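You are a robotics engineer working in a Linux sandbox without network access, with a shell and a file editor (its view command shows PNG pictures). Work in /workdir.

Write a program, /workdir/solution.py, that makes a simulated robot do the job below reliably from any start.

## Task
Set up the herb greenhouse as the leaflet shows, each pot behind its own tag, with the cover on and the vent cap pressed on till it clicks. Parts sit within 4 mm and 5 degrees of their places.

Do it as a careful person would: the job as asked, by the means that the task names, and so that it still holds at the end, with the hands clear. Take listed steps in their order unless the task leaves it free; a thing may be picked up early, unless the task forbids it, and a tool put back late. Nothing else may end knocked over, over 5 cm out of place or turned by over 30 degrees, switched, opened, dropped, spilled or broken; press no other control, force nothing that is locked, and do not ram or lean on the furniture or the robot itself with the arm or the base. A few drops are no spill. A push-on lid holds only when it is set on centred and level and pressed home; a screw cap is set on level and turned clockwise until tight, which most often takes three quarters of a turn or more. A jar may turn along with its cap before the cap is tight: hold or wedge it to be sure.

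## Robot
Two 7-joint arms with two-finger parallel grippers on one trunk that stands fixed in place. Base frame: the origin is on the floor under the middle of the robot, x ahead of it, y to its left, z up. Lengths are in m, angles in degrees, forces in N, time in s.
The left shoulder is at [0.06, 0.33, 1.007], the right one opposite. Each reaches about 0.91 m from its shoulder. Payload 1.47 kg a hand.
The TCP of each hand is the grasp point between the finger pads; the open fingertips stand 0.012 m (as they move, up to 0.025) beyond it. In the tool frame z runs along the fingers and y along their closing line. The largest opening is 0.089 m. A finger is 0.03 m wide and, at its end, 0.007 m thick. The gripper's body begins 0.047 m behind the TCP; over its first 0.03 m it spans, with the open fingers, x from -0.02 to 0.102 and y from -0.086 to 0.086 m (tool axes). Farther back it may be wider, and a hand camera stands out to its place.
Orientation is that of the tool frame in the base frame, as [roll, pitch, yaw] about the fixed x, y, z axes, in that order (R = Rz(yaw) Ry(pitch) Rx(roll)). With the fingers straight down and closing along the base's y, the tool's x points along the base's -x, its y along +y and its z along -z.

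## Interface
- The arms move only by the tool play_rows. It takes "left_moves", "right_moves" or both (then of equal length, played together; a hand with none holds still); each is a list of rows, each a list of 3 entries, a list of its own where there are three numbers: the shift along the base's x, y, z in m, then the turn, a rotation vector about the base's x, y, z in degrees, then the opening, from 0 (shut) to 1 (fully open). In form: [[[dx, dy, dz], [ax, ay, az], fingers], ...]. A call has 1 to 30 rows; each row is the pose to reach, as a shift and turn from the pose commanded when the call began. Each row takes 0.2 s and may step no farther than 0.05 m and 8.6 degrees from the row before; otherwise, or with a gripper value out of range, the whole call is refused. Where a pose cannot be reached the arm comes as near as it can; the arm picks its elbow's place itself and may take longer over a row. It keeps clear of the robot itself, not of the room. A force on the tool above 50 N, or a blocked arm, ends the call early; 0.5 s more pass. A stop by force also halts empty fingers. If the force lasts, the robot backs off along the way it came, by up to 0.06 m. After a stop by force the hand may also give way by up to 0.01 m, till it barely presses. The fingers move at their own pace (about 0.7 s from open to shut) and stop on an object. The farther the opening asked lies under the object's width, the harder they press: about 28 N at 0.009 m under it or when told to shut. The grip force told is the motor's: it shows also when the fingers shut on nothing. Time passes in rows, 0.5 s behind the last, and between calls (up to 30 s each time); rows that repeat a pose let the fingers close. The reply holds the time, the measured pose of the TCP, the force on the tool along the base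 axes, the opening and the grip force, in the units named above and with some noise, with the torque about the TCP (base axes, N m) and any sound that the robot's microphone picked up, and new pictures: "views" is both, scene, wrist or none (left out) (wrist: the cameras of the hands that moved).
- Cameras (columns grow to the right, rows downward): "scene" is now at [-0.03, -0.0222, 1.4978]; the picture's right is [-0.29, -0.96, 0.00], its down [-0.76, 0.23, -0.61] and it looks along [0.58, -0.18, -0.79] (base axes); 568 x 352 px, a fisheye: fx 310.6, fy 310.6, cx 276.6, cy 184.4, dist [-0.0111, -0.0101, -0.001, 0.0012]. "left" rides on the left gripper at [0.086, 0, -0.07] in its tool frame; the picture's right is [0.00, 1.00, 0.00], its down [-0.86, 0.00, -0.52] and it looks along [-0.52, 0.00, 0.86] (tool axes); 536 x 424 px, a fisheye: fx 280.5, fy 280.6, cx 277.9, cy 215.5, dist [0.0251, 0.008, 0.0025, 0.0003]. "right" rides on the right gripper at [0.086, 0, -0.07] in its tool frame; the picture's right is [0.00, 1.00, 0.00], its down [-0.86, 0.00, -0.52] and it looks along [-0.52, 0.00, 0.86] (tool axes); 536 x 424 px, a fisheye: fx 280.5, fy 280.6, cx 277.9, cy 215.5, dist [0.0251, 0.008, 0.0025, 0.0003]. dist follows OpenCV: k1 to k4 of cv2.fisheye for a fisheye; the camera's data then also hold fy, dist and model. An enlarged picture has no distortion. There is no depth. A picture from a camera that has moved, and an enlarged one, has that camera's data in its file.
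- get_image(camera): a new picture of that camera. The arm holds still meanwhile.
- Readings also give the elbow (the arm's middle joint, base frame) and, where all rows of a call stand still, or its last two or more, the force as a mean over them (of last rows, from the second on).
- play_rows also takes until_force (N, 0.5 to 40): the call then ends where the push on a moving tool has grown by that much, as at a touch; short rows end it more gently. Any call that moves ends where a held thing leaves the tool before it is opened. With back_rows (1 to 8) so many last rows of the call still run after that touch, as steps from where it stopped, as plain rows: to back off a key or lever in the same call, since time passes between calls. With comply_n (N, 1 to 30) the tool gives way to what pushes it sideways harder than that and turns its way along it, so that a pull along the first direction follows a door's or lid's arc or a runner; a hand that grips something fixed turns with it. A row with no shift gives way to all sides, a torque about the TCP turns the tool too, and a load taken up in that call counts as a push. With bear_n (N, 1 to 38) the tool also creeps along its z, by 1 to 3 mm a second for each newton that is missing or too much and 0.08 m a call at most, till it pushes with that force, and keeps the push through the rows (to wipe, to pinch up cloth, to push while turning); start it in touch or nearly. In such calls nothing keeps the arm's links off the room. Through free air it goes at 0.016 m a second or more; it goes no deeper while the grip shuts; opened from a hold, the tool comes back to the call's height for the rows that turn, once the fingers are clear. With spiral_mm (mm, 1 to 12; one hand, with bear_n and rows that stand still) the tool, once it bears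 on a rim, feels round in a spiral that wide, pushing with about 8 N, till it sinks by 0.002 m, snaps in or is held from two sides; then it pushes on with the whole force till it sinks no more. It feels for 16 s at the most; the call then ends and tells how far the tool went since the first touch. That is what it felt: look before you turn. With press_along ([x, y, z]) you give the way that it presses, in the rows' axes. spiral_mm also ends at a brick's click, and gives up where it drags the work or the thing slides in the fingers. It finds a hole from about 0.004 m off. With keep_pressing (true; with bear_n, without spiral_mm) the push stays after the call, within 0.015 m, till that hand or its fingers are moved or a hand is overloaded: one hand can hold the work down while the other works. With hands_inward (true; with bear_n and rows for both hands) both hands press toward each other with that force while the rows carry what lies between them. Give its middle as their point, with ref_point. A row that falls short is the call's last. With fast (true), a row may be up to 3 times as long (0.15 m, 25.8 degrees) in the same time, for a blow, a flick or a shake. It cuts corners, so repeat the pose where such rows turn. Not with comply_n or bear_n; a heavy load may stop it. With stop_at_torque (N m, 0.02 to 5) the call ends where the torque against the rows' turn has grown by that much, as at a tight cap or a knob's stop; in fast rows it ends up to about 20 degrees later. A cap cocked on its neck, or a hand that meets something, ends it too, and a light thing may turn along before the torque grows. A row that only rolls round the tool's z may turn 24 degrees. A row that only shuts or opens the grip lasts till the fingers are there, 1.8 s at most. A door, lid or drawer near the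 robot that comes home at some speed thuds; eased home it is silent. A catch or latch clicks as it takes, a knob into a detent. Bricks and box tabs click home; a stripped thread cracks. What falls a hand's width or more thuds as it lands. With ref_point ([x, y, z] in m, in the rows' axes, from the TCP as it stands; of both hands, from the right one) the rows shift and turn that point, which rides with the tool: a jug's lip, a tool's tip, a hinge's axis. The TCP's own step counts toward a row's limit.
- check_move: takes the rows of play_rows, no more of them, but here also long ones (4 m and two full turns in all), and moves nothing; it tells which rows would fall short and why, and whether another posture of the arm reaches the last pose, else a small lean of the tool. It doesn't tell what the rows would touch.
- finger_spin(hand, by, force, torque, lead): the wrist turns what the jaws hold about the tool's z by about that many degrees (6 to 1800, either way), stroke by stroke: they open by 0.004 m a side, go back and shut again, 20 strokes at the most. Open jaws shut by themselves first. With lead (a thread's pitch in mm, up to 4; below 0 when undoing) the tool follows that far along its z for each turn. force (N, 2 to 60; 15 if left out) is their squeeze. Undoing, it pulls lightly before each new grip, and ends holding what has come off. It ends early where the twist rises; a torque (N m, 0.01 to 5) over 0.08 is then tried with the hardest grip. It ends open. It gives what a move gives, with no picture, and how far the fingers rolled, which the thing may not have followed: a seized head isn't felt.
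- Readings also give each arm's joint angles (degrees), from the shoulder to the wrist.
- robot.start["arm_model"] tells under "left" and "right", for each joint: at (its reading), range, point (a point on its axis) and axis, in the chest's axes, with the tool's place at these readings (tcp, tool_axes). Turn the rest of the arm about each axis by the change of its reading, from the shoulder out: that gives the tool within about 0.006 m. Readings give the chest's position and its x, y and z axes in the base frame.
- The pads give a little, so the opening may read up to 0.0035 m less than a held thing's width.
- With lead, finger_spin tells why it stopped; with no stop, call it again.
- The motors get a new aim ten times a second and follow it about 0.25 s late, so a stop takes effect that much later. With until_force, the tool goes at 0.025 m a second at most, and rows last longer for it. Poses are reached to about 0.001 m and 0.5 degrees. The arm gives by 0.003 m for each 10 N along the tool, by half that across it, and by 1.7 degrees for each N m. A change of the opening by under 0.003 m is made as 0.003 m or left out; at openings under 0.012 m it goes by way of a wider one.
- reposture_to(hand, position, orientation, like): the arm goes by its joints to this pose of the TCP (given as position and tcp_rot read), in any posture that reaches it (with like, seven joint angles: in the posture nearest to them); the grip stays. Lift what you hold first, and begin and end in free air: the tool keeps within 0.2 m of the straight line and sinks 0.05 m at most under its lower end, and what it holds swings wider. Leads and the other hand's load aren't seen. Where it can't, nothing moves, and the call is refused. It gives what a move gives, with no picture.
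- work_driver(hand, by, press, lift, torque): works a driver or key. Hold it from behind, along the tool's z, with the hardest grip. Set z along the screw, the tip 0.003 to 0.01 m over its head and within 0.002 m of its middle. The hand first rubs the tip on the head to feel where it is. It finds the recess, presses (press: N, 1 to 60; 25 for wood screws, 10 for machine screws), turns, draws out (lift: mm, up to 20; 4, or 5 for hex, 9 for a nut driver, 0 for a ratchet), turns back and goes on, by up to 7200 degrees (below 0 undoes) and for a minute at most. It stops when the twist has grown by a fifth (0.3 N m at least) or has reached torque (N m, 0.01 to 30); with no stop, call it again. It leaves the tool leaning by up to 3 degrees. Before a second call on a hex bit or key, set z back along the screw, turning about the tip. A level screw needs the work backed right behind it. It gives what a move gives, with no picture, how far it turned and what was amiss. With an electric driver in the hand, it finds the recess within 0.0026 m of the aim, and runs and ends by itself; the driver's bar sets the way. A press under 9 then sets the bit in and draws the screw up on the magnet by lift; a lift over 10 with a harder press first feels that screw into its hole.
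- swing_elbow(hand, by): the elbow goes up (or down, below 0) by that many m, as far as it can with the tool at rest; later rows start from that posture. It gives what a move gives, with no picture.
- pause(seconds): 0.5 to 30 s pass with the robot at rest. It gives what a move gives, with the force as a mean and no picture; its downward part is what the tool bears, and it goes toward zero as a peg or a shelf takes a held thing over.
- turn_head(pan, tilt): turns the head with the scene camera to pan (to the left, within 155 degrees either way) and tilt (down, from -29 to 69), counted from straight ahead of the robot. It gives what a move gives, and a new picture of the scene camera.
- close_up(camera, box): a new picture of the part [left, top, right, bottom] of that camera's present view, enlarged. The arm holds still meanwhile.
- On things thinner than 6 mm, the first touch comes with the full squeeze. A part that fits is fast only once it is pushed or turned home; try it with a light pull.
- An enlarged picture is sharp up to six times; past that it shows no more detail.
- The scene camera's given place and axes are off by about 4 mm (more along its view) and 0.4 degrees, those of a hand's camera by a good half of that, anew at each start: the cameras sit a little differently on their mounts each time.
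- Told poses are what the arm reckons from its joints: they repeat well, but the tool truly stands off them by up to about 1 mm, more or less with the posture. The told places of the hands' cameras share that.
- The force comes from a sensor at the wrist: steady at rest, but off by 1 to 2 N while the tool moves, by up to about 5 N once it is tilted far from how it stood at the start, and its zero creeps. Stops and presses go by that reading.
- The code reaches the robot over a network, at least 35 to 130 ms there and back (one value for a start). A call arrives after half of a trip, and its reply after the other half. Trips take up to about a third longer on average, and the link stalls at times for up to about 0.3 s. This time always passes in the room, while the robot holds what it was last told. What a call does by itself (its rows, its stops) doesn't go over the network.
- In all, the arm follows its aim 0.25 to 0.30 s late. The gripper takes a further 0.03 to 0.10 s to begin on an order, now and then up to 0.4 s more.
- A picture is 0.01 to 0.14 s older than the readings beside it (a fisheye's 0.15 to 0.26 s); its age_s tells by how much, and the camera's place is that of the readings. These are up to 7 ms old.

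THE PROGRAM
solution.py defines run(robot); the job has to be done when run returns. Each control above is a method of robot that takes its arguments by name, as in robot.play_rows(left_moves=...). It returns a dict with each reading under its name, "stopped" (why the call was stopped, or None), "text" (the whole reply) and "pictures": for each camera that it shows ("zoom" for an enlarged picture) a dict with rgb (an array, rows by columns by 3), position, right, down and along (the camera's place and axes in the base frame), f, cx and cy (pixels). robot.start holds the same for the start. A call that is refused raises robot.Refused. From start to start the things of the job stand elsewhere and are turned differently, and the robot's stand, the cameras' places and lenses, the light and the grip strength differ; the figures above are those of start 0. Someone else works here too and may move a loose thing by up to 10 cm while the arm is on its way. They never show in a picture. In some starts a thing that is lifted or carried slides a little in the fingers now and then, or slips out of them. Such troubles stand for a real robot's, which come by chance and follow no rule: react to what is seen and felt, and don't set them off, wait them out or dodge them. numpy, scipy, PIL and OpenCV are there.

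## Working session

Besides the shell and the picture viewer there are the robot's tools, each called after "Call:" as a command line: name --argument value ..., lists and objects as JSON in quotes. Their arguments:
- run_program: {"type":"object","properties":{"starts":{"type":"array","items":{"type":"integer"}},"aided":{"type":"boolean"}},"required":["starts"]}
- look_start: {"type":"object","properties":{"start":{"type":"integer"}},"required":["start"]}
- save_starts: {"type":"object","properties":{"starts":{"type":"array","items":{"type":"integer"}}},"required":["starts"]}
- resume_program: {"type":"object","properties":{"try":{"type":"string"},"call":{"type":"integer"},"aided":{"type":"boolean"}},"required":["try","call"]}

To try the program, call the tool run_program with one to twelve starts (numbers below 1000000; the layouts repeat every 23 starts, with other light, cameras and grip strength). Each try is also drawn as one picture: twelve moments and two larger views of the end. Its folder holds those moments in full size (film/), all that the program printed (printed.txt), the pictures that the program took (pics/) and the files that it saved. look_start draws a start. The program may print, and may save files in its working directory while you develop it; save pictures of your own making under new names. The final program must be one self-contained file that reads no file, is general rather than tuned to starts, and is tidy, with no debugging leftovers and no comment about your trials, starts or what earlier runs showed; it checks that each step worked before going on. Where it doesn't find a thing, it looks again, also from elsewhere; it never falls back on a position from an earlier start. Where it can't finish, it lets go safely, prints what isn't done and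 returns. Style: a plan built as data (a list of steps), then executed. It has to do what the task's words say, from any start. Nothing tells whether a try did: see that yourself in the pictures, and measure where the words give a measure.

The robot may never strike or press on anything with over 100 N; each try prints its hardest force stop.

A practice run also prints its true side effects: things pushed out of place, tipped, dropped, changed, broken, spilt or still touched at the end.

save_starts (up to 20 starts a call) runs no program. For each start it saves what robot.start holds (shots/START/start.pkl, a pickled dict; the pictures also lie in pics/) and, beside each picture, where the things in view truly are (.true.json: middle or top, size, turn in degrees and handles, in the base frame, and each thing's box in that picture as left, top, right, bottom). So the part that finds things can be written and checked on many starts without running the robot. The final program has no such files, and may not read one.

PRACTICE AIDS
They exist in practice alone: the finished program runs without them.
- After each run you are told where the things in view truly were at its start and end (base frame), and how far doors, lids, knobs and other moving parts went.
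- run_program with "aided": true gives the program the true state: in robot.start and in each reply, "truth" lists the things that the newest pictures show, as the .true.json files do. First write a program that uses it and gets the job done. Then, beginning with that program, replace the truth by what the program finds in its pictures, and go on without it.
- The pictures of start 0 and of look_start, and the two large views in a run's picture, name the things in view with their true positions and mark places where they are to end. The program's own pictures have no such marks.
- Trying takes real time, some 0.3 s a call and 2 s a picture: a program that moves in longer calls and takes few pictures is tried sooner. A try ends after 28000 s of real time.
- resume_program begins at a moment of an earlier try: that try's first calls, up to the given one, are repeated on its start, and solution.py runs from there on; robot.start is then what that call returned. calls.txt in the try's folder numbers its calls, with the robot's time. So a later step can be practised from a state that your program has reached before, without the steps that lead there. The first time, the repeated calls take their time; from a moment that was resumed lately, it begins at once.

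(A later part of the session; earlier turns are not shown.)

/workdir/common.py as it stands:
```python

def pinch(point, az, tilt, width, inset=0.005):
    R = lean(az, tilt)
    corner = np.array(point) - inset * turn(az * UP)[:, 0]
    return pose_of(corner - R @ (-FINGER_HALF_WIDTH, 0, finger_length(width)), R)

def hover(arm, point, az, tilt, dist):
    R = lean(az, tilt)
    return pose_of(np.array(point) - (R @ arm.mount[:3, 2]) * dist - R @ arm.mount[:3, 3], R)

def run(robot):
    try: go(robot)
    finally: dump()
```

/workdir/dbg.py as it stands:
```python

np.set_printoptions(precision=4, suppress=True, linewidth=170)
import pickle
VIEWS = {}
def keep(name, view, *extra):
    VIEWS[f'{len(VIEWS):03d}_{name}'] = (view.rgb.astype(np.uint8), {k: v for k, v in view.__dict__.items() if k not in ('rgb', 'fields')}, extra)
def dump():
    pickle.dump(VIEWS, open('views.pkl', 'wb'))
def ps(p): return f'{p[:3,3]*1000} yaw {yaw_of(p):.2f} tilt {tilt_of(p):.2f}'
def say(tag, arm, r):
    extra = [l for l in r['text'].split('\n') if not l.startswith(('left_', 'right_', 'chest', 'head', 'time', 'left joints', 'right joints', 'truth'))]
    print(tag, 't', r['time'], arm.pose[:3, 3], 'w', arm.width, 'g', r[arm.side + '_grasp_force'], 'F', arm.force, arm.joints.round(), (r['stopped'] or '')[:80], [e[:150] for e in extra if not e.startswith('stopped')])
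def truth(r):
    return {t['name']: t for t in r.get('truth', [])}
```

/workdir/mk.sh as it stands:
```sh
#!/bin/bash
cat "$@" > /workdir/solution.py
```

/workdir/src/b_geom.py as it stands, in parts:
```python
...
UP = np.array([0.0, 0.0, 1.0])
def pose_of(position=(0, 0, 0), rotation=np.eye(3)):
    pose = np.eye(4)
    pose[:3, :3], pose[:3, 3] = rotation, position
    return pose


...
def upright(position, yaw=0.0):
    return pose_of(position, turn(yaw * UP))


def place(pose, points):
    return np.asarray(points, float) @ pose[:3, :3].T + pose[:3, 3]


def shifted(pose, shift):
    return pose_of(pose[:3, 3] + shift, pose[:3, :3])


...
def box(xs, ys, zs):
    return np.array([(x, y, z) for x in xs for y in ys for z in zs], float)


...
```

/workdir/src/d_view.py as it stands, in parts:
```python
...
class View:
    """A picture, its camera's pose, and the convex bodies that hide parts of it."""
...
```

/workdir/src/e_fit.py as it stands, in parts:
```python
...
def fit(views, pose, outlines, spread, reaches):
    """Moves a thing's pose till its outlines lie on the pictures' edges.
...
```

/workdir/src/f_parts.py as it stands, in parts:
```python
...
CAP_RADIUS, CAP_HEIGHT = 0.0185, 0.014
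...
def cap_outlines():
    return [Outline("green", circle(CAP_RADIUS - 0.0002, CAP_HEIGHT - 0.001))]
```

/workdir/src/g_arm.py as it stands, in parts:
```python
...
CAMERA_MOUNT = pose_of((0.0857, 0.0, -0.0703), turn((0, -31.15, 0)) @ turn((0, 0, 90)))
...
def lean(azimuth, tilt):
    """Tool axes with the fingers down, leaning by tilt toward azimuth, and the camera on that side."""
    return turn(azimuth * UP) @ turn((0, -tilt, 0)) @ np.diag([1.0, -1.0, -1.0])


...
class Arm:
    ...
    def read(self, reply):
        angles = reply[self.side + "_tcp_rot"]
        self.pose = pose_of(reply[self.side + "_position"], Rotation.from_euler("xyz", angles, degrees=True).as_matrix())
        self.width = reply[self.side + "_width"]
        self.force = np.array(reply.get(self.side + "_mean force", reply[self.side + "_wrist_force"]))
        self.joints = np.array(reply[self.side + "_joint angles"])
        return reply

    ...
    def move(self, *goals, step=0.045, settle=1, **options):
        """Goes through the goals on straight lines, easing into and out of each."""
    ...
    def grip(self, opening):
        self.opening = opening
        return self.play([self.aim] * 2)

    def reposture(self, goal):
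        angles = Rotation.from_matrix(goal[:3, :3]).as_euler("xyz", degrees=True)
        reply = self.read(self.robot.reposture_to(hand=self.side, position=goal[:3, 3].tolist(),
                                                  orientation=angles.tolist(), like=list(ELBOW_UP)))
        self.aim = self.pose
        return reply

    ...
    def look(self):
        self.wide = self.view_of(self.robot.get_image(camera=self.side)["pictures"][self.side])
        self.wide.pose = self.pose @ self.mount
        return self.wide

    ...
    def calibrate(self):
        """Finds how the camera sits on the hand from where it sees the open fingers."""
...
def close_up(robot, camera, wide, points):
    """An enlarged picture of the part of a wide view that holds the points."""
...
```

Call:
resume_program --try "011_start0" --call 151 --aided true

```text
start 0: the program ran to its end; ended at 274 s after 27 calls; force stops 0; side effects: hp vent is still touched; picture: runs/013_start0/film.png
truly, at the start (base frame, m): herb trough middle [0.725, 0.005, 0.771], turned -96.0 degrees; pot deck middle [0.669, -0.237, 0.777], turned 2.0 degrees; basil pot middle [0.675, 0.24, 0.789], turned -90.0 degrees; basil tag middle [0.766, 0.34, 0.775], turned -90.0 degrees; chives pot middle [0.765, 0.24, 0.789], turned -40.0 degrees; chives tag middle [0.636, 0.34, 0.775], turned -90.0 degrees; sage pot middle [0.565, 0.239, 0.789], turned -156.0 degrees; sage tag middle [0.701, 0.34, 0.775], turned -90.0 degrees; clear cover middle [0.675, -0.368, 0.798], turned 2.0 degrees; vent cap middle [0.575, 0.34, 0.757], turned -90.0 degrees; right herb greenhouse board middle [0.672, -0.302, 0.751], turned -88.0 degrees
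truly, at the end (base frame, m): herb trough middle [0.725, 0.005, 0.771], turned -96.0 degrees; pot deck middle [0.725, 0.006, 0.805], turned -96.0 degrees; basil pot middle [0.746, 0.082, 0.793], turned -133.0 degrees; basil tag middle [0.697, 0.087, 0.807], turned -96.0 degrees; chives pot middle [0.739, 0.004, 0.793], turned -77.0 degrees; chives tag middle [0.636, 0.34, 0.775], turned -90.0 degrees; sage pot middle [0.731, -0.074, 0.793], turned 164.0 degrees; sage tag middle [0.701, 0.34, 0.775], turned -90.0 degrees; clear cover middle [0.726, 0.006, 0.842], turned 84.0 degrees; vent cap middle [0.726, 0.006, 0.891], turned -96.0 degrees; herb greenhouse leaflet middle [0.974, -0.026, 0.873], turned -92.0 degrees; left herb greenhouse board middle [0.69, 0.285, 0.758], turned -90.0 degrees; right herb greenhouse board middle [0.672, -0.302, 0.751], turned -88.0 degrees
tilt': 0, 'foot_top_z': [0.794, 0.891]} [ 0.7507 -0.6285 -5.3878] yaw -0.12 tilt 0.44
time: 271.3
left_position: [0.723, 0.0066, 0.9121]
left_tcp_rot: [179.8, -20.2, -6.1]
left_wrist_force: [-0.2, -0.5, 1.5]
left_moment: [0.08, 0.03, 0.03]
left_width: 0.0367
left_grasp_force: 28.1
left_joint angles: [3.9, 50.8, 40.6, 66.9, -45.8, 57.2, 42.6]
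left_elbow: [0.3091, 0.279, 1.162]
right_position: [0.5, -0.4201, 1.0201]
right_tcp_rot: [-179.9, -15.0, 0.1]
right_wrist_force: [-0.4, 0.5, 0.4]
right_moment: [-0.07, -0.04, -0.02]
right_width: 0.05
right_grasp_force: 0.0
right_joint angles: [-58.7, -21.9, 40.5, 128.6, 22.9, 55.9, -29.5]
right_elbow: [0.052, -0.251, 1.2939]
left joints allow a turn about the tool's z of: [220.0, -140.0]
chest position: [-0.0001, -0.0001, 1.007]
chest axes: [[1.0, 0.0, 0.0], [0.0, 1.0, 0.0], [0.0, 0.0, 1.0]]
head pan, tilt: [-0.1, 44.0]
stopped in row 9 (left hand): the force on the tool changed by as much as was asked; the commanded pose now lies on the row's line, as far along as the tool got
press t 273.9 [0.7231 0.0068 0.9121] w 0.0367 g 28.0 F [-0.4 -0.2  0.9] [  4.  51.  40.  67. -46.  57.  42.] stopped in row 10 (left hand): the force on the tool changed by as much as was a []
{'name': 'vent cap', 'centre': [0.726, 0.006, 0.891], 'size': [0.037, 0.037, 0.014], 'yaw': -96.0, 'tilt': 1, 'foot_top_z': [0.883, 0.898]} {'name': 'clear cover', 'centre': [0.726, 0.006, 0.842], 'size': [0.265, 0.105, 0.097], 'yaw': 84.0, 'tilt': 0, 'foot_top_z': [0.794, 0.891]} [ 0.8777 -0.4601 -5.3807] yaw -0.05 tilt 0.57
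time: 273.9
left_position: [0.7231, 0.0068, 0.9121]
left_tcp_rot: [179.7, -20.3, -6.0]
left_wrist_force: [-0.4, -0.2, 0.9]
left_moment: [0.05, -0.05, 0.03]
left_width: 0.0367
left_grasp_force: 28.0
left_joint angles: [4.0, 50.6, 40.3, 67.1, -45.5, 56.9, 42.5]
left_elbow: [0.3091, 0.279, 1.162]
right_position: [0.5, -0.4201, 1.0201]
right_tcp_rot: [-179.9, -15.0, 0.1]
right_wrist_force: [-0.1, 0.5, 0.3]
right_moment: [-0.07, -0.01, -0.02]
right_width: 0.05
right_grasp_force: 0.1
right_joint angles: [-58.6, -21.9, 40.5, 128.6, 22.9, 55.9, -29.5]
right_elbow: [0.052, -0.251, 1.2939]
left joints allow a turn about the tool's z of: [220.0, -140.0]
chest position: [-0.0001, -0.0001, 1.007]
chest axes: [[1.0, 0.0, 0.0], [0.0, 1.0, 0.0], [0.0, 0.0, 1.0]]
head pan, tilt: [-0.1, 44.0]
stopped in row 10 (left hand): the force on the tool changed by as much as was asked; the commanded pose now lies on the row's line, as far along as the tool got
```

```bash
cd /workdir; grep -v "^left_\|^right_\|^chest\|^head\|^time" runs/013_start0/printed.txt | cut -c1-420
```

```text
[724.0001   5.2955 857.4916] yaw 174.14 tilt 0.25 (0.943502824858757, 0.8009049773755657)
lower t 229.6 [0.7226 0.0038 0.9227] w 0.028 g 28.0 F [-0.6  0.7 -1.1] [ -6.  48.  45.  78. -36.  40.   1.]  []
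[724.1671   5.2181 812.7647] yaw 174.02 tilt 0.31 (0.9829545454545454, 0.7963800904977375)
{'name': 'clear cover', 'centre': [0.725, 0.006, 0.862], 'size': [0.265, 0.105, 0.097], 'yaw': 84.0, 'tilt': 0, 'foot_top_z': [0.813, 0.912]}
lower t 232.5 [0.7233 0.0036 0.9027] w 0.028 g 27.9 F [-0.6  0.5  0.2] [ -5.  49.  44.  79. -36.  37.   2.] stopped in row 11 (right hand): the force on the tool changed by as much as was  []
{'name': 'clear cover', 'centre': [0.726, 0.006, 0.842], 'size': [0.265, 0.105, 0.097], 'yaw': 84.0, 'tilt': 0, 'foot_top_z': [0.794, 0.891]} [725.7946   5.0944 793.1878] yaw 174.20 tilt 0.18
open t 234.0 [0.7227 0.0037 0.9033] w 0.05 g 0.1 F [-0.6   0.48  0.18] [ -5.  49.  44.  79. -36.  37.   2.]  []
{'name': 'clear cover', 'centre': [0.726, 0.006, 0.842], 'size': [0.265, 0.105, 0.097], 'yaw': 84.0, 'tilt': 0, 'foot_top_z': [0.794, 0.891]} {'name': 'herb trough', 'centre': [0.725, 0.005, 0.771], 'size': [0.28, 0.12, 0.062], 'yaw': -96.0, 'tilt': 0, 'foot_top_z': [0.74, 0.802]}
[726.4588   1.6129 794.3785] yaw 174.06 tilt 2.23 (0.8701298701298701, 0.751219512195122)
park t 240.5 [ 0.5    -0.4201  1.0198] w 0.05 g 0.1 F [-0.6  0.4  0.3] [-59. -22.  40. 129.  23.  56. -30.]  []
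above t 243.0 [0.5742 0.3398 0.8483] w 0.06 g 0.1 F [ 0.37  0.07 -0.03] [-46.  14.  44. 131. -21.  25.  14.]  []
[575.3938 340.262  749.4247] yaw 0.00 tilt 0.00 (1.0, 1.0)
down t 246.9 [0.5717 0.34   0.7785] w 0.06 g 0.1 F [-0.1 -0.4  0.1] [-30.  22.  24. 134. -42.   8.  32.]  []
shut t 248.4 [0.5716 0.3401 0.7785] w 0.0367 g 27.6 F [ 0.01 -0.35  0.04] [-30.  22.  24. 134. -42.   8.  32.]  []
lift t 251.5 [0.5719 0.3403 0.949 ] w 0.0367 g 27.4 F [ 0.12 -0.25 -0.15] [-55.  -5.  54. 130.   8.  33.  -7.]  []
carry t 256.6 [0.7211 0.0052 0.9446] w 0.0367 g 28.2 F [-0.24 -0.27 -0.26] [  5.  49.  41.  64. -44.  61.  41.]  []
[724.0076   4.9989 914.8062] yaw -5.79 tilt 2.00 [725.0422   4.9624 915.5449] yaw -5.80 tilt 0.30 (0.9864864864864865, 0.74)
aside t 258.7 [0.681  0.005  0.9286] w 0.0367 g 27.4 F [-0.29 -0.24 -0.17] [  1.  42.  42.  79. -44.  55.  46.]  []
[725.8443   6.4933 792.9105] yaw 173.95 tilt 0.00 (1.0, 1.0)
cap [684.3424   4.2978 900.9971] yaw -6.20 tilt 0.00 [684.7892   4.7514 899.5247] yaw -6.20 tilt 0.00 (1.0, 0.76875)
over t 261.2 [0.7223 0.0071 0.9239] w 0.0367 g 27.7 F [-0.01 -0.15 -0.08] [  5.  50.  40.  66. -44.  59.  41.]  []
{'name': 'vent cap', 'centre': [0.725, 0.006, 0.902], 'size': [0.037, 0.037, 0.014], 'yaw': -96.0, 'tilt': 0, 'foot_top_z': [0.895, 0.909]} {'name': 'clear cover', 'centre': [0.726, 0.006, 0.842], 'size': [0.265, 0.105, 0.097], 'yaw': 84.0, 'tilt': 0, 'foot_top_z': [0.794, 0.891]}
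press t 264.3 [0.7225 0.0071 0.912 ] w 0.0367 g 27.9 F [ 0.2 -0.1  0.6] [  4.  51.  41.  66. -46.  58.  42.] stopped in row 12 (left hand): the force on the tool changed by as much as was a []
{'name': 'vent cap', 'centre': [0.726, 0.006, 0.89], 'size': [0.037, 0.037, 0.014], 'yaw': -96.0, 'tilt': 0, 'foot_top_z': [0.883, 0.898]} {'name': 'clear cover', 'centre': [0.726, 0.006, 0.842], 'size': [0.265, 0.105, 0.097], 'yaw': 84.0, 'tilt': 0, 'foot_top_z': [0.794, 0.891]} [ 0.0085 -0.0478 -5.5139] yaw -0.12 tilt 0.09
left joints allow a turn about the tool's z of: [220.0, -140.0]
stopped in row 12 (left hand): the force on the tool changed by as much as was asked; the commanded pose now lies on the row's line, as far along as the tool got
press t 266.3 [0.7229 0.0067 0.912 ] w 0.0367 g 28.3 F [ 0.1 -0.3  0.7] [  4.  51.  41.  66. -46.  58.  42.] stopped in row 7 (left hand): the force on the tool changed by as much as was as []
{'name': 'vent cap', 'centre': [0.726, 0.006, 0.89], 'size': [0.037, 0.037, 0.014], 'yaw': -96.0, 'tilt': 0, 'foot_top_z': [0.883, 0.898]} {'name': 'clear cover', 'centre': [0.726, 0.006, 0.842], 'size': [0.265, 0.105, 0.097], 'yaw': 84.0, 'tilt': 0, 'foot_top_z': [0.794, 0.891]} [ 0.4484 -0.4034 -5.5139] yaw -0.12 tilt 0.09
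left joints allow a turn about the tool's z of: [220.0, -140.0]
stopped in row 7 (left hand): the force on the tool changed by as much as was asked; the commanded pose now lies on the row's line, as far along as the tool got
press t 268.9 [0.7231 0.0067 0.9121] w 0.0367 g 27.6 F [-0.3  0.1  0.7] [  4.  51.  41.  67. -46.  57.  43.] stopped in row 9 (left hand): the force on the tool changed by as much as was as []
{'name': 'vent cap', 'centre': [0.726, 0.006, 0.891], 'size': [0.037, 0.037, 0.014], 'yaw': -96.0, 'tilt': 0, 'foot_top_z': [0.883, 0.898]} {'name': 'clear cover', 'centre': [0.726, 0.006, 0.842], 'size': [0.265, 0.105, 0.097], 'yaw': 84.0, 'tilt': 0, 'foot_top_z': [0.794, 0.891]} [ 0.8874 -0.4776 -5.3821] yaw -0.18 tilt 0.51
left joints allow a turn about the tool's z of: [220.0, -140.0]
stopped in row 9 (left hand): the force on the tool changed by as much as was asked; the commanded pose now lies on the row's line, as far along as the tool got
press t 271.3 [0.723  0.0066 0.9121] w 0.0367 g 28.1 F [-0.2 -0.5  1.5] [  4.  51.  41.  67. -46.  57.  43.] stopped in row 9 (left hand): the force on the tool changed by as much as was as []
{'name': 'vent cap', 'centre': [0.726, 0.006, 0.891], 'size': [0.037, 0.037, 0.014], 'yaw': -96.0, 'tilt': 0, 'foot_top_z': [0.883, 0.898]} {'name': 'clear cover', 'centre': [0.726, 0.006, 0.842], 'size': [0.265, 0.105, 0.097], 'yaw': 84.0, 'tilt': 0, 'foot_top_z': [0.794, 0.891]} [ 0.7507 -0.6285 -5.3878] yaw -0.12 tilt 0.44
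left joints allow a turn about the tool's z of: [220.0, -140.0]
stopped in row 9 (left hand): the force on the tool changed by as much as was asked; the commanded pose now lies on the row's line, as far along as the tool got
press t 273.9 [0.7231 0.0068 0.9121] w 0.0367 g 28.0 F [-0.4 -0.2  0.9] [  4.  51.  40.  67. -46.  57.  42.] stopped in row 10 (left hand): the force on the tool changed by as much as was a []
{'name': 'vent cap', 'centre': [0.726, 0.006, 0.891], 'size': [0.037, 0.037, 0.014], 'yaw': -96.0, 'tilt': 1, 'foot_top_z': [0.883, 0.898]} {'name': 'clear cover', 'centre': [0.726, 0.006, 0.842], 'size': [0.265, 0.105, 0.097], 'yaw': 84.0, 'tilt': 0, 'foot_top_z': [0.794, 0.891]} [ 0.8777 -0.4601 -5.3807] yaw -0.05 tilt 0.57
left joints allow a turn about the tool's z of: [220.0, -140.0]
stopped in row 10 (left hand): the force on the tool changed by as much as was asked; the commanded pose now lies on the row's line, as far along as the tool got
```

```bash
cd /workdir; grep -n " 264\.3" runs/013_start0/calls.txt
cat > e9.py <<'EOF'

def go(robot):
    L, R = Arm(robot, 'left'), Arm(robot, 'right')
    L.mount = pose_of([0.0844, -0.0015, -0.0715], CAMERA_MOUNT[:3, :3])
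    L.opening = 0
    for F in (15, 25, 35, 40):
        r = L.move(shifted(L.aim, -0.025 * UP), step=0.002, until_force=F, views='both'); say('press', L, r)
        print(truth(r)['vent cap'], truth(r)['clear cover'], truth(r)['herb trough']['centre'])
        print({k: v for k, v in r.items() if not k.startswith(('left', 'right', 'chest', 'pictures', 'truth', 'text'))})
        keep('x', L.look())
        if 'click' in r['text']: break
    print(r['text'])
    say('open', L, L.grip(0.055))
    r = L.move(shifted(L.pose, 0.04 * UP), step=0.02, settle=3, views='both'); print(truth(r)['vent cap'], truth(r)['clear cover'])
    keep('x', L.look())
EOF
./mk.sh src/*.py dbg.py common.py e9.py
```

```text
174:174 264.3 s play_rows
```

Call:
resume_program --try "013_start0" --call 174 --aided true

```text
start 0: the program ran to its end; ended at 283 s after 11 calls; force stops 1, the hardest at 52 N; side effects: none; picture: runs/014_start0/film.png
truly, at the start (base frame, m): herb trough middle [0.725, 0.005, 0.771], turned -96.0 degrees; pot deck middle [0.669, -0.237, 0.777], turned 2.0 degrees; basil pot middle [0.675, 0.24, 0.789], turned -90.0 degrees; basil tag middle [0.766, 0.34, 0.775], turned -90.0 degrees; chives pot middle [0.765, 0.24, 0.789], turned -40.0 degrees; chives tag middle [0.636, 0.34, 0.775], turned -90.0 degrees; sage pot middle [0.565, 0.239, 0.789], turned -156.0 degrees; sage tag middle [0.701, 0.34, 0.775], turned -90.0 degrees; clear cover middle [0.675, -0.368, 0.798], turned 2.0 degrees; vent cap middle [0.575, 0.34, 0.757], turned -90.0 degrees; right herb greenhouse board middle [0.672, -0.302, 0.751], turned -88.0 degrees
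truly, at the end (base frame, m): herb trough middle [0.726, 0.005, 0.771], turned -96.0 degrees; pot deck middle [0.725, 0.005, 0.805], turned -96.0 degrees; basil pot middle [0.746, 0.081, 0.793], turned -133.0 degrees; basil tag middle [0.697, 0.087, 0.807], turned -96.0 degrees; chives pot middle [0.739, 0.004, 0.793], turned -77.0 degrees; chives tag middle [0.636, 0.34, 0.775], turned -90.0 degrees; sage pot middle [0.731, -0.074, 0.793], turned 164.0 degrees; sage tag middle [0.701, 0.34, 0.775], turned -90.0 degrees; clear cover middle [0.727, 0.006, 0.842], turned 84.0 degrees; vent cap middle [0.727, 0.006, 0.89], turned -97.0 degrees; herb greenhouse leaflet middle [0.974, -0.026, 0.873], turned -92.0 degrees; left herb greenhouse board middle [0.69, 0.285, 0.758], turned -90.0 degrees; right herb greenhouse board middle [0.672, -0.302, 0.751], turned -88.0 degrees
': None, 'time': 277.2, 'head pan, tilt': [-0.1, 44.0], 'heard': 'snap'}
press t 279.7 [0.7262 0.0064 0.8975] w 0.0367 g 26.9 F [-1.1  0.5  2.5] [  4.  51.  39.  68. -46.  54.  44.] stopped in row 9 (left hand): the force on the tool passed its limit at 52 N (th ['heard: pop', 'stops so far: 1, the hardest at 52 N']
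{'name': 'vent cap', 'centre': [0.727, 0.006, 0.89], 'size': [0.037, 0.037, 0.014], 'yaw': -97.0, 'tilt': 0, 'foot_top_z': [0.883, 0.898]} {'name': 'clear cover', 'centre': [0.727, 0.006, 0.842], 'size': [0.265, 0.105, 0.097], 'yaw': 84.0, 'tilt': 0, 'foot_top_z': [0.794, 0.891]} [0.726, 0.005, 0.771]
{'stopped': 'stopped in row 9 (left hand): the force on the tool passed its limit at 52 N (the readings are from after the stop); the commanded pose is now the measured one', 'time': 279.7, 'head pan, tilt': [-0.1, 44.0], 'heard': 'pop', 'stops so far': '1, the hardest at 52 N', 'stopped in row 9 (left hand)': 'the force on the tool passed its limit at 52 N (the readings are from after the stop); the commanded pose is now the measured one'}
time: 279.7
left_position: [0.7262, 0.0064, 0.8975]
left_tcp_rot: [179.7, -21.3, -5.8]
left_wrist_force: [-1.1, 0.5, 2.5]
left_moment: [0.05, 0.01, 0.01]
left_width: 0.0367
left_grasp_force: 26.9
left_joint angles: [4.4, 51.0, 38.7, 68.5, -46.3, 53.9, 43.9]
left_elbow: [0.3099, 0.278, 1.159]
right_position: [0.5001, -0.4203, 1.0202]
right_tcp_rot: [-179.9, -15.0, 0.1]
right_wrist_force: [-0.3, 0.3, 0.2]
right_moment: [-0.04, -0.04, -0.03]
right_width: 0.05
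right_grasp_force: 0.1
right_joint angles: [-58.7, -21.9, 40.5, 128.6, 22.9, 55.9, -29.5]
right_elbow: [0.0521, -0.2508, 1.2939]
left joints allow a turn about the tool's z of: [220.0, -170.0]
chest position: [-0.0, 0.0001, 1.0073]
chest axes: [[1.0, -0.0001, 0.0], [0.0001, 1.0, 0.0], [0.0, 0.0, 1.0]]
head pan, tilt: [-0.1, 44.0]
heard: pop
stops so far: 1, the hardest at 52 N
stopped in row 9 (left hand): the force on the tool passed its limit at 52 N (the readings are from after the stop); the commanded pose is now the measured one
open t 281.1 [0.7264 0.0065 0.8955] w 0.0548 g 0.0 F [-0.35 -0.16  0.99] [  4.  51.  38.  69. -46.  54.  44.]  ['stops so far: 1, the hardest at 52 N']
{'name': 'vent cap', 'centre': [0.727, 0.006, 0.89], 'size': [0.037, 0.037, 0.014], 'yaw': -97.0, 'tilt': 0, 'foot_top_z': [0.883, 0.897]} {'name': 'clear cover', 'centre': [0.727, 0.006, 0.842], 'size': [0.265, 0.105, 0.097], 'yaw': 84.0, 'tilt': 0, 'foot_top_z': [0.794, 0.891]}
```

```bash
cd /workdir; grep -v "^left_\|^right_\|^chest\|^head\|^time" runs/014_start0/printed.txt | cut -c1-420
```

```text
press t 267.4 [0.7233 0.0066 0.912 ] w 0.0367 g 27.4 F [-1.   0.6  1.5] [  4.  51.  41.  67. -46.  58.  42.] stopped in row 12 (left hand): the force on the tool changed by as much as was a []
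{'name': 'vent cap', 'centre': [0.726, 0.006, 0.891], 'size': [0.037, 0.037, 0.014], 'yaw': -96.0, 'tilt': 0, 'foot_top_z': [0.883, 0.898]} {'name': 'clear cover', 'centre': [0.726, 0.006, 0.842], 'size': [0.265, 0.105, 0.097], 'yaw': 84.0, 'tilt': 0, 'foot_top_z': [0.794, 0.891]} [0.725, 0.005, 0.771]
{'stopped': "stopped in row 12 (left hand): the force on the tool changed by as much as was asked; the commanded pose now lies on the row's line, as far along as the tool got", 'time': 267.4, 'head pan, tilt': [-0.1, 44.0], 'stopped in row 12 (left hand)': "the force on the tool changed by as much as was asked; the commanded pose now lies on the row's line, as far along as the tool got"}
press t 272.4 [0.7248 0.0066 0.9047] w 0.0367 g 27.4 F [-2.5  2.2 19.6] [  4.  51.  40.  68. -47.  56.  43.]  []
{'name': 'vent cap', 'centre': [0.727, 0.006, 0.89], 'size': [0.037, 0.037, 0.014], 'yaw': -96.0, 'tilt': 1, 'foot_top_z': [0.883, 0.897]} {'name': 'clear cover', 'centre': [0.726, 0.006, 0.842], 'size': [0.265, 0.105, 0.097], 'yaw': 84.0, 'tilt': 0, 'foot_top_z': [0.794, 0.891]} [0.725, 0.005, 0.771]
{'stopped': None, 'time': 272.4, 'head pan, tilt': [-0.1, 44.0]}
press t 277.2 [0.7254 0.0063 0.8973] w 0.0367 g 26.7 F [-9.7  7.6 37.4] [  4.  52.  39.  68. -47.  54.  44.]  ['heard: snap']
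{'name': 'vent cap', 'centre': [0.726, 0.006, 0.89], 'size': [0.037, 0.037, 0.014], 'yaw': -97.0, 'tilt': 0, 'foot_top_z': [0.883, 0.897]} {'name': 'clear cover', 'centre': [0.726, 0.006, 0.842], 'size': [0.265, 0.105, 0.097], 'yaw': 84.0, 'tilt': 0, 'foot_top_z': [0.794, 0.891]} [0.726, 0.005, 0.771]
{'stopped': None, 'time': 277.2, 'head pan, tilt': [-0.1, 44.0], 'heard': 'snap'}
press t 279.7 [0.7262 0.0064 0.8975] w 0.0367 g 26.9 F [-1.1  0.5  2.5] [  4.  51.  39.  68. -46.  54.  44.] stopped in row 9 (left hand): the force on the tool passed its limit at 52 N (th ['heard: pop', 'stops so far: 1, the hardest at 52 N']
{'name': 'vent cap', 'centre': [0.727, 0.006, 0.89], 'size': [0.037, 0.037, 0.014], 'yaw': -97.0, 'tilt': 0, 'foot_top_z': [0.883, 0.898]} {'name': 'clear cover', 'centre': [0.727, 0.006, 0.842], 'size': [0.265, 0.105, 0.097], 'yaw': 84.0, 'tilt': 0, 'foot_top_z': [0.794, 0.891]} [0.726, 0.005, 0.771]
{'stopped': 'stopped in row 9 (left hand): the force on the tool passed its limit at 52 N (the readings are from after the stop); the commanded pose is now the measured one', 'time': 279.7, 'head pan, tilt': [-0.1, 44.0], 'heard': 'pop', 'stops so far': '1, the hardest at 52 N', 'stopped in row 9 (left hand)': 'the force on the tool passed its limit at 52 N (the readings are from after the stop); the commanded pose i
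left joints allow a turn about the tool's z of: [220.0, -170.0]
heard: pop
stops so far: 1, the hardest at 52 N
stopped in row 9 (left hand): the force on the tool passed its limit at 52 N (the readings are from after the stop); the commanded pose is now the measured one
open t 281.1 [0.7264 0.0065 0.8955] w 0.0548 g 0.0 F [-0.35 -0.16  0.99] [  4.  51.  38.  69. -46.  54.  44.]  ['stops so far: 1, the hardest at 52 N']
{'name': 'vent cap', 'centre': [0.727, 0.006, 0.89], 'size': [0.037, 0.037, 0.014], 'yaw': -97.0, 'tilt': 0, 'foot_top_z': [0.883, 0.897]} {'name': 'clear cover', 'centre': [0.727, 0.006, 0.842], 'size': [0.265, 0.105, 0.097], 'yaw': 84.0, 'tilt': 0, 'foot_top_z': [0.794, 0.891]}
```

```bash
cd /workdir
cat > e9.py <<'EOF'

def go(robot):
    L, R = Arm(robot, 'left'), Arm(robot, 'right')
    L.mount = pose_of([0.0844, -0.0015, -0.0715], CAMERA_MOUNT[:3, :3])
    L.opening = 0
    say('open', L, L.grip(0.05))
    r = L.move(shifted(L.pose, 0.04 * UP), step=0.02, settle=3, views='both'); print(truth(r)['vent cap'], truth(r)['clear cover'])
    v = L.look(); f = fit([v], upright([.726, .006, .883]), cap_outlines(), [.003, .003, .001, 0, 0, 0], (.004, .002, .001)); keep('cap', v, f.pose); print(ps(f.pose), f[1:])
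    L.grip(0)
    g = pinch(place(f.pose, (0, 0, CAP_HEIGHT)), -6, 18, 0, 0.001)
    say('over', L, L.move(shifted(g, 0.01 * UP), step=0.02, settle=2))
    say('touch', L, L.move(shifted(g, -0.006 * UP), until_force=3))
    print(g[:3, 3])
    keep('x', L.look())
    z = L.aim[:3, 2]
    way = -UP * 1.5 + 1.5 * z * (z @ -UP)
    for i in range(12):
        r = L.read(robot.play_rows(left_moves=[[(way * 0.0005).tolist(), [0, 0, 0], 0]] * 3)); say('press', L, r)
        if r.get('heard') or r['stopped'] or L.force[2] > 44: break
    keep('x', L.look())
    r = L.read(robot.play_rows(left_moves=[[(-way * 0.0005 * (i + 1) * k / 3).tolist(), [0, 0, 0], 0] for k in (1, 2, 3, 3)])); say('ease', L, r)
    L.aim = L.pose
    r = L.move(shifted(L.pose, 0.04 * UP), step=0.02, settle=3, views='both'); say('up', L, r); print(truth(r)['vent cap'], truth(r)['clear cover'], truth(r)['herb trough'])
    keep('x', L.look())
EOF
./mk.sh src/*.py dbg.py common.py e9.py
```

```text
(no output)
```

Call:
resume_program --try "013_start0" --call 174 --aided true

```text
start 0: the program ran to its end; ended at 292 s after 23 calls; force stops 0; side effects: none; picture: runs/015_start0/film.png
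truly, at the start (base frame, m): herb trough middle [0.725, 0.005, 0.771], turned -96.0 degrees; pot deck middle [0.669, -0.237, 0.777], turned 2.0 degrees; basil pot middle [0.675, 0.24, 0.789], turned -90.0 degrees; basil tag middle [0.766, 0.34, 0.775], turned -90.0 degrees; chives pot middle [0.765, 0.24, 0.789], turned -40.0 degrees; chives tag middle [0.636, 0.34, 0.775], turned -90.0 degrees; sage pot middle [0.565, 0.239, 0.789], turned -156.0 degrees; sage tag middle [0.701, 0.34, 0.775], turned -90.0 degrees; clear cover middle [0.675, -0.368, 0.798], turned 2.0 degrees; vent cap middle [0.575, 0.34, 0.757], turned -90.0 degrees; right herb greenhouse board middle [0.672, -0.302, 0.751], turned -88.0 degrees
truly, at the end (base frame, m): herb trough middle [0.726, 0.005, 0.771], turned -96.0 degrees; pot deck middle [0.725, 0.005, 0.805], turned -96.0 degrees; basil pot middle [0.746, 0.082, 0.793], turned -133.0 degrees; basil tag middle [0.697, 0.087, 0.807], turned -96.0 degrees; chives pot middle [0.739, 0.004, 0.793], turned -77.0 degrees; chives tag middle [0.636, 0.34, 0.775], turned -90.0 degrees; sage pot middle [0.731, -0.074, 0.793], turned 164.0 degrees; sage tag middle [0.701, 0.34, 0.775], turned -90.0 degrees; clear cover middle [0.726, 0.006, 0.842], turned 84.0 degrees; vent cap middle [0.725, 0.006, 0.89], turned -96.0 degrees; herb greenhouse leaflet middle [0.974, -0.026, 0.873], turned -92.0 degrees; right herb greenhouse board middle [0.672, -0.302, 0.751], turned -88.0 degrees; left herb greenhouse board middle [0.69, 0.285, 0.758], turned -90.0 degrees
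726, 0.006, 0.842], 'size': [0.265, 0.105, 0.097], 'yaw': 84.0, 'tilt': 0, 'foot_top_z': [0.794, 0.891]}
[725.9314   6.3929 883.3888] yaw 0.00 tilt 0.00 (0.8717948717948718, 1.0)
over t 270.8 [0.7318 0.0061 0.9352] w 0.0 g 20.2 F [-0.22  0.   -0.31] [  7.  54.  41.  57. -44.  65.  39.]  []
touch t 272.2 [0.7317 0.0059 0.9255] w 0.0 g 20.5 F [-0.1 -0.1  1. ] [  7.  54.  40.  58. -44.  63.  39.] stopped in row 2 (left hand): the force on the tool changed by as much as was as []
[0.7317 0.0058 0.9251]
press t 273.6 [0.7317 0.0057 0.9254] w 0.0 g 21.7 F [-0.5   0.01  2.61] [  7.  54.  40.  58. -44.  63.  39.]  []
press t 274.9 [0.7317 0.0056 0.9254] w 0.0 g 22.3 F [-0.89  0.22  3.92] [  7.  54.  40.  58. -44.  63.  39.]  []
press t 276.2 [0.7317 0.0056 0.9254] w 0.0 g 22.1 F [-1.22  0.46  4.99] [  7.  54.  40.  58. -44.  63.  39.]  []
press t 277.5 [0.7326 0.0053 0.9251] w 0.0 g 22.3 F [-2.51  0.59  6.8 ] [  7.  54.  40.  58. -44.  63.  39.]  []
press t 278.7 [0.7326 0.0052 0.9251] w 0.0 g 21.9 F [-2.8   1.01  7.93] [  7.  54.  40.  58. -44.  63.  39.]  []
press t 280.0 [0.7326 0.0052 0.9251] w 0.0 g 21.8 F [-3.16  1.23  8.96] [  7.  54.  40.  58. -44.  63.  39.]  []
press t 281.3 [0.7326 0.0052 0.925 ] w 0.0 g 22.2 F [-3.94  1.69 11.04] [  7.  54.  40.  58. -44.  63.  39.]  []
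press t 282.6 [0.7327 0.0051 0.925 ] w 0.0 g 21.9 F [-4.31  1.94 12.12] [  7.  54.  40.  58. -44.  63.  39.]  []
press t 283.8 [0.7327 0.0051 0.925 ] w 0.0 g 21.6 F [-4.7   2.17 13.19] [  7.  54.  40.  58. -44.  63.  39.]  []
press t 285.1 [0.7332 0.005  0.9251] w 0.0 g 22.1 F [-4.51  1.47 14.85] [  7.  54.  40.  58. -44.  62.  39.]  []
press t 286.4 [0.7332 0.005  0.9251] w 0.0 g 22.1 F [-4.84  1.58 15.96] [  7.  54.  40.  58. -44.  62.  39.]  []
press t 287.6 [0.7333 0.0049 0.925 ] w 0.0 g 22.5 F [-7.69  2.74 17.45] [  7.  54.  40.  58. -44.  63.  39.]  []
ease t 289.2 [0.7308 0.0064 0.9257] w 0.0 g 20.9 F [-0.4  0.   0.3] [  7.  53.  40.  59. -43.  63.  39.]  []
up t 291.3 [0.7311 0.0059 0.9652] w 0.0 g 21.0 F [-0.34 -0.15 -0.29] [  9.  52.  40.  53. -42.  68.  37.]  []
{'name': 'vent cap', 'centre': [0.725, 0.006, 0.89], 'size': [0.037, 0.037, 0.014], 'yaw': -96.0, 'tilt': 0, 'foot_top_z': [0.883, 0.897]} {'name': 'clear cover', 'centre': [0.726, 0.006, 0.842], 'size': [0.265, 0.105, 0.097], 'yaw': 84.0, 'tilt': 0, 'foot_top_z': [0.794, 0.891]} {'name': 'herb trough', 'centre': [0.726, 0.005, 0.771], 'size': [0.28, 0.12, 0.062], 'yaw': -96.0, 'tilt': 0, 'foot_top_z': [0.74, 0.802]}
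```

```bash
cd /workdir; python - <<'EOF'
s=open('e9.py').read()
a=s.index("    z = L.aim"); b=s.index("    L.aim = L.pose")
s=s[:a]+'''    total = np.zeros(3); rest = L.force.copy()
    for i in range(20):
        F = L.force - rest
        way = np.append(0.0004 * F[:2], -0.003); total += way
        r = L.read(robot.play_rows(left_moves=[[(way * k / 2).tolist(), [0, 0, 0], 0] for k in (1, 2, 2)])); say('press', L, r); print(total)
        if r.get('heard') or r['stopped'] or L.force[2] > 44: break
    keep('x', L.look())
    r = L.read(robot.play_rows(left_moves=[[(-total * k / 6).tolist(), [0, 0, 0], 0] for k in (1, 2, 3, 4, 5, 6, 6)])); say('ease', L, r)
'''+s[b:]
open('e9.py','w').write(s)
EOF
./mk.sh src/*.py dbg.py common.py e9.py
```

```text
(no output)
```

Call:
resume_program --try "013_start0" --call 174 --aided true

```text
start 0: the program ran to its end; ended at 286 s after 18 calls; force stops 0; side effects: none; picture: runs/016_start0/film.png
truly, at the start (base frame, m): herb trough middle [0.725, 0.005, 0.771], turned -96.0 degrees; pot deck middle [0.669, -0.237, 0.777], turned 2.0 degrees; basil pot middle [0.675, 0.24, 0.789], turned -90.0 degrees; basil tag middle [0.766, 0.34, 0.775], turned -90.0 degrees; chives pot middle [0.765, 0.24, 0.789], turned -40.0 degrees; chives tag middle [0.636, 0.34, 0.775], turned -90.0 degrees; sage pot middle [0.565, 0.239, 0.789], turned -156.0 degrees; sage tag middle [0.701, 0.34, 0.775], turned -90.0 degrees; clear cover middle [0.675, -0.368, 0.798], turned 2.0 degrees; vent cap middle [0.575, 0.34, 0.757], turned -90.0 degrees; right herb greenhouse board middle [0.672, -0.302, 0.751], turned -88.0 degrees
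truly, at the end (base frame, m): herb trough middle [0.725, 0.005, 0.771], turned -96.0 degrees; pot deck middle [0.725, 0.005, 0.805], turned -96.0 degrees; basil pot middle [0.746, 0.082, 0.793], turned -133.0 degrees; basil tag middle [0.697, 0.087, 0.807], turned -96.0 degrees; chives pot middle [0.739, 0.004, 0.793], turned -77.0 degrees; chives tag middle [0.636, 0.34, 0.775], turned -90.0 degrees; sage pot middle [0.731, -0.074, 0.793], turned 164.0 degrees; sage tag middle [0.701, 0.34, 0.775], turned -90.0 degrees; clear cover middle [0.726, 0.006, 0.842], turned 84.0 degrees; vent cap middle [0.726, 0.006, 0.889], turned -96.0 degrees; herb greenhouse leaflet middle [0.974, -0.026, 0.873], turned -92.0 degrees; right herb greenhouse board middle [0.672, -0.302, 0.751], turned -88.0 degrees; left herb greenhouse board middle [0.69, 0.285, 0.758], turned -90.0 degrees
open t 265.6 [0.7225 0.0072 0.9119] w 0.05 g 0.1 F [ 0.32 -0.14  0.06] [  4.  51.  41.  66. -46.  58.  42.]  []
{'name': 'vent cap', 'centre': [0.726, 0.006, 0.89], 'size': [0.037, 0.037, 0.014], 'yaw': -96.0, 'tilt': 0, 'foot_top_z': [0.883, 0.897]} {'name': 'clear cover', 'centre': [0.726, 0.006, 0.842], 'size': [0.265, 0.105, 0.097], 'yaw': 84.0, 'tilt': 0, 'foot_top_z': [0.794, 0.891]}
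[725.9314   6.3929 883.3888] yaw 0.00 tilt 0.00 (0.8717948717948718, 1.0)
over t 270.8 [0.7318 0.0058 0.9349] w 0.0 g 20.2 F [-0.17  0.   -0.29] [  7.  54.  41.  57. -44.  65.  39.]  []
touch t 272.2 [0.7318 0.0058 0.9255] w 0.0 g 21.9 F [-0.1  0.2  1. ] [  7.  54.  40.  58. -44.  64.  39.] stopped in row 2 (left hand): the force on the tool changed by as much as was as []
[0.7317 0.0058 0.9251]
press t 273.6 [0.7318 0.0055 0.9254] w 0.0 g 22.4 F [-0.8  0.6  3.7] [  7.  54.  40.  58. -44.  63.  39.]  []
[ 0.     0.    -0.003]
press t 274.9 [0.7317 0.0055 0.9253] w 0.0 g 21.5 F [-0.1  0.7  6.4] [  7.  54.  40.  58. -44.  63.  39.]  []
[-0.0003  0.0002 -0.006 ]
press t 276.2 [0.7317 0.0055 0.9253] w 0.0 g 21.9 F [0.  0.2 9.7] [  6.  53.  40.  59. -44.  62.  40.]  []
[-0.0003  0.0004 -0.009 ]
press t 277.4 [0.7319 0.0054 0.9252] w 0.0 g 22.2 F [-1.   0.7 12.4] [  6.  53.  40.  59. -44.  62.  40.]  []
[-0.0002  0.0004 -0.012 ]
press t 278.7 [0.732  0.0055 0.9251] w 0.0 g 21.9 F [-1.6  1.3 15.6] [  6.  53.  40.  59. -44.  62.  40.]  []
[-0.0006  0.0006 -0.015 ]
press t 280.0 [0.7318 0.0055 0.9251] w 0.0 g 21.7 F [-1.1  1.5 18.2] [  6.  53.  40.  60. -44.  62.  40.]  []
[-0.0012  0.001  -0.018 ]
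press t 281.3 [0.7315 0.0058 0.9241] w 0.0 g 21.5 F [-2.7  1.7 20.6] [  6.  53.  40.  60. -44.  61.  40.]  ['heard: snap']
[-0.0016  0.0015 -0.021 ]
ease t 283.5 [0.7313 0.0056 0.9253] w 0.0 g 21.1 F [-0.1 -0.4 -0.1] [  7.  54.  40.  58. -43.  63.  39.]  []
up t 285.6 [0.7311 0.0055 0.9654] w 0.0 g 21.1 F [-0.06 -0.08 -0.08] [  9.  53.  40.  52. -41.  69.  37.]  []
{'name': 'vent cap', 'centre': [0.726, 0.006, 0.889], 'size': [0.037, 0.037, 0.014], 'yaw': -96.0, 'tilt': 0, 'foot_top_z': [0.882, 0.896]} {'name': 'clear cover', 'centre': [0.726, 0.006, 0.842], 'size': [0.265, 0.105, 0.097], 'yaw': 84.0, 'tilt': 0, 'foot_top_z': [0.794, 0.891]} {'name': 'herb trough', 'centre': [0.725, 0.005, 0.771], 'size': [0.28, 0.12, 0.062], 'yaw': -96.0, 'tilt': 0, 'foot_top_z': [0.74, 0.802]}
```

```bash
cd /workdir
cat > e10.py <<'EOF'

def go(robot):
    L, R = Arm(robot, 'left'), Arm(robot, 'right')
    say('rp', R, R.reposture(pose_of([0.45, -0.52, 1.05], lean(0, 10))))
    say('rp', L, L.reposture(pose_of([0.45, 0.55, 1.05], lean(0, 10))))
    r = robot.turn_head(pan=0, tilt=44); T = truth(r)
    wide = View(r['pictures']['scene']); keep('scene', wide, T)
    for y in (0.32, 0.0, -0.32):
        keep('scenez', View(close_up(robot, 'scene', wide, box((0.5, 0.88), (y - 0.22, y + 0.22), (0.74, 0.8)))), T)
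    keep('leaflet', View(close_up(robot, 'scene', wide, np.array(T['herb greenhouse leaflet']['centre']) + box((-.05, .05), (-.24, .24), (-.14, .14)))), T)
    def visit(A, name, az, tilt, dist, z):
        if name not in T: return print('no', name)
        r = A.move(hover(A, T[name]['centre'][:2] + [z], az, tilt, dist), settle=3, views='wrist'); say(name, A, r)
        for k, t in truth(r).items():
            if k in T and np.abs(np.subtract(t['centre'], T[k]['centre'])).max() > 0.002: print('MOVED', k, T[k], t)
            T[k] = t
        if name == 'herb trough': print(A.calibrate(), A.mount[:3, 3])
        keep(A.side + '_' + name, A.look(), dict(T))
    visit(R, 'herb trough', 20, 32, 0.26, 0.8)
    visit(R, 'pot deck', 30, 25, 0.26, 0.766)
    visit(R, 'clear cover', -20, 25, 0.2, 0.847)
    R.move(pose_of([0.45, -0.52, 1.05], lean(0, 10)))
    visit(L, 'herb trough', -20, 32, 0.26, 0.8)
    for n in ('chives pot', 'basil pot', 'sage pot', 'basil tag', 'sage tag', 'chives tag', 'vent cap'):
        visit(L, n, -10, 20, 0.2, 0.8)
EOF
./mk.sh src/*.py dbg.py common.py e10.py
```

```text
(no output)
```

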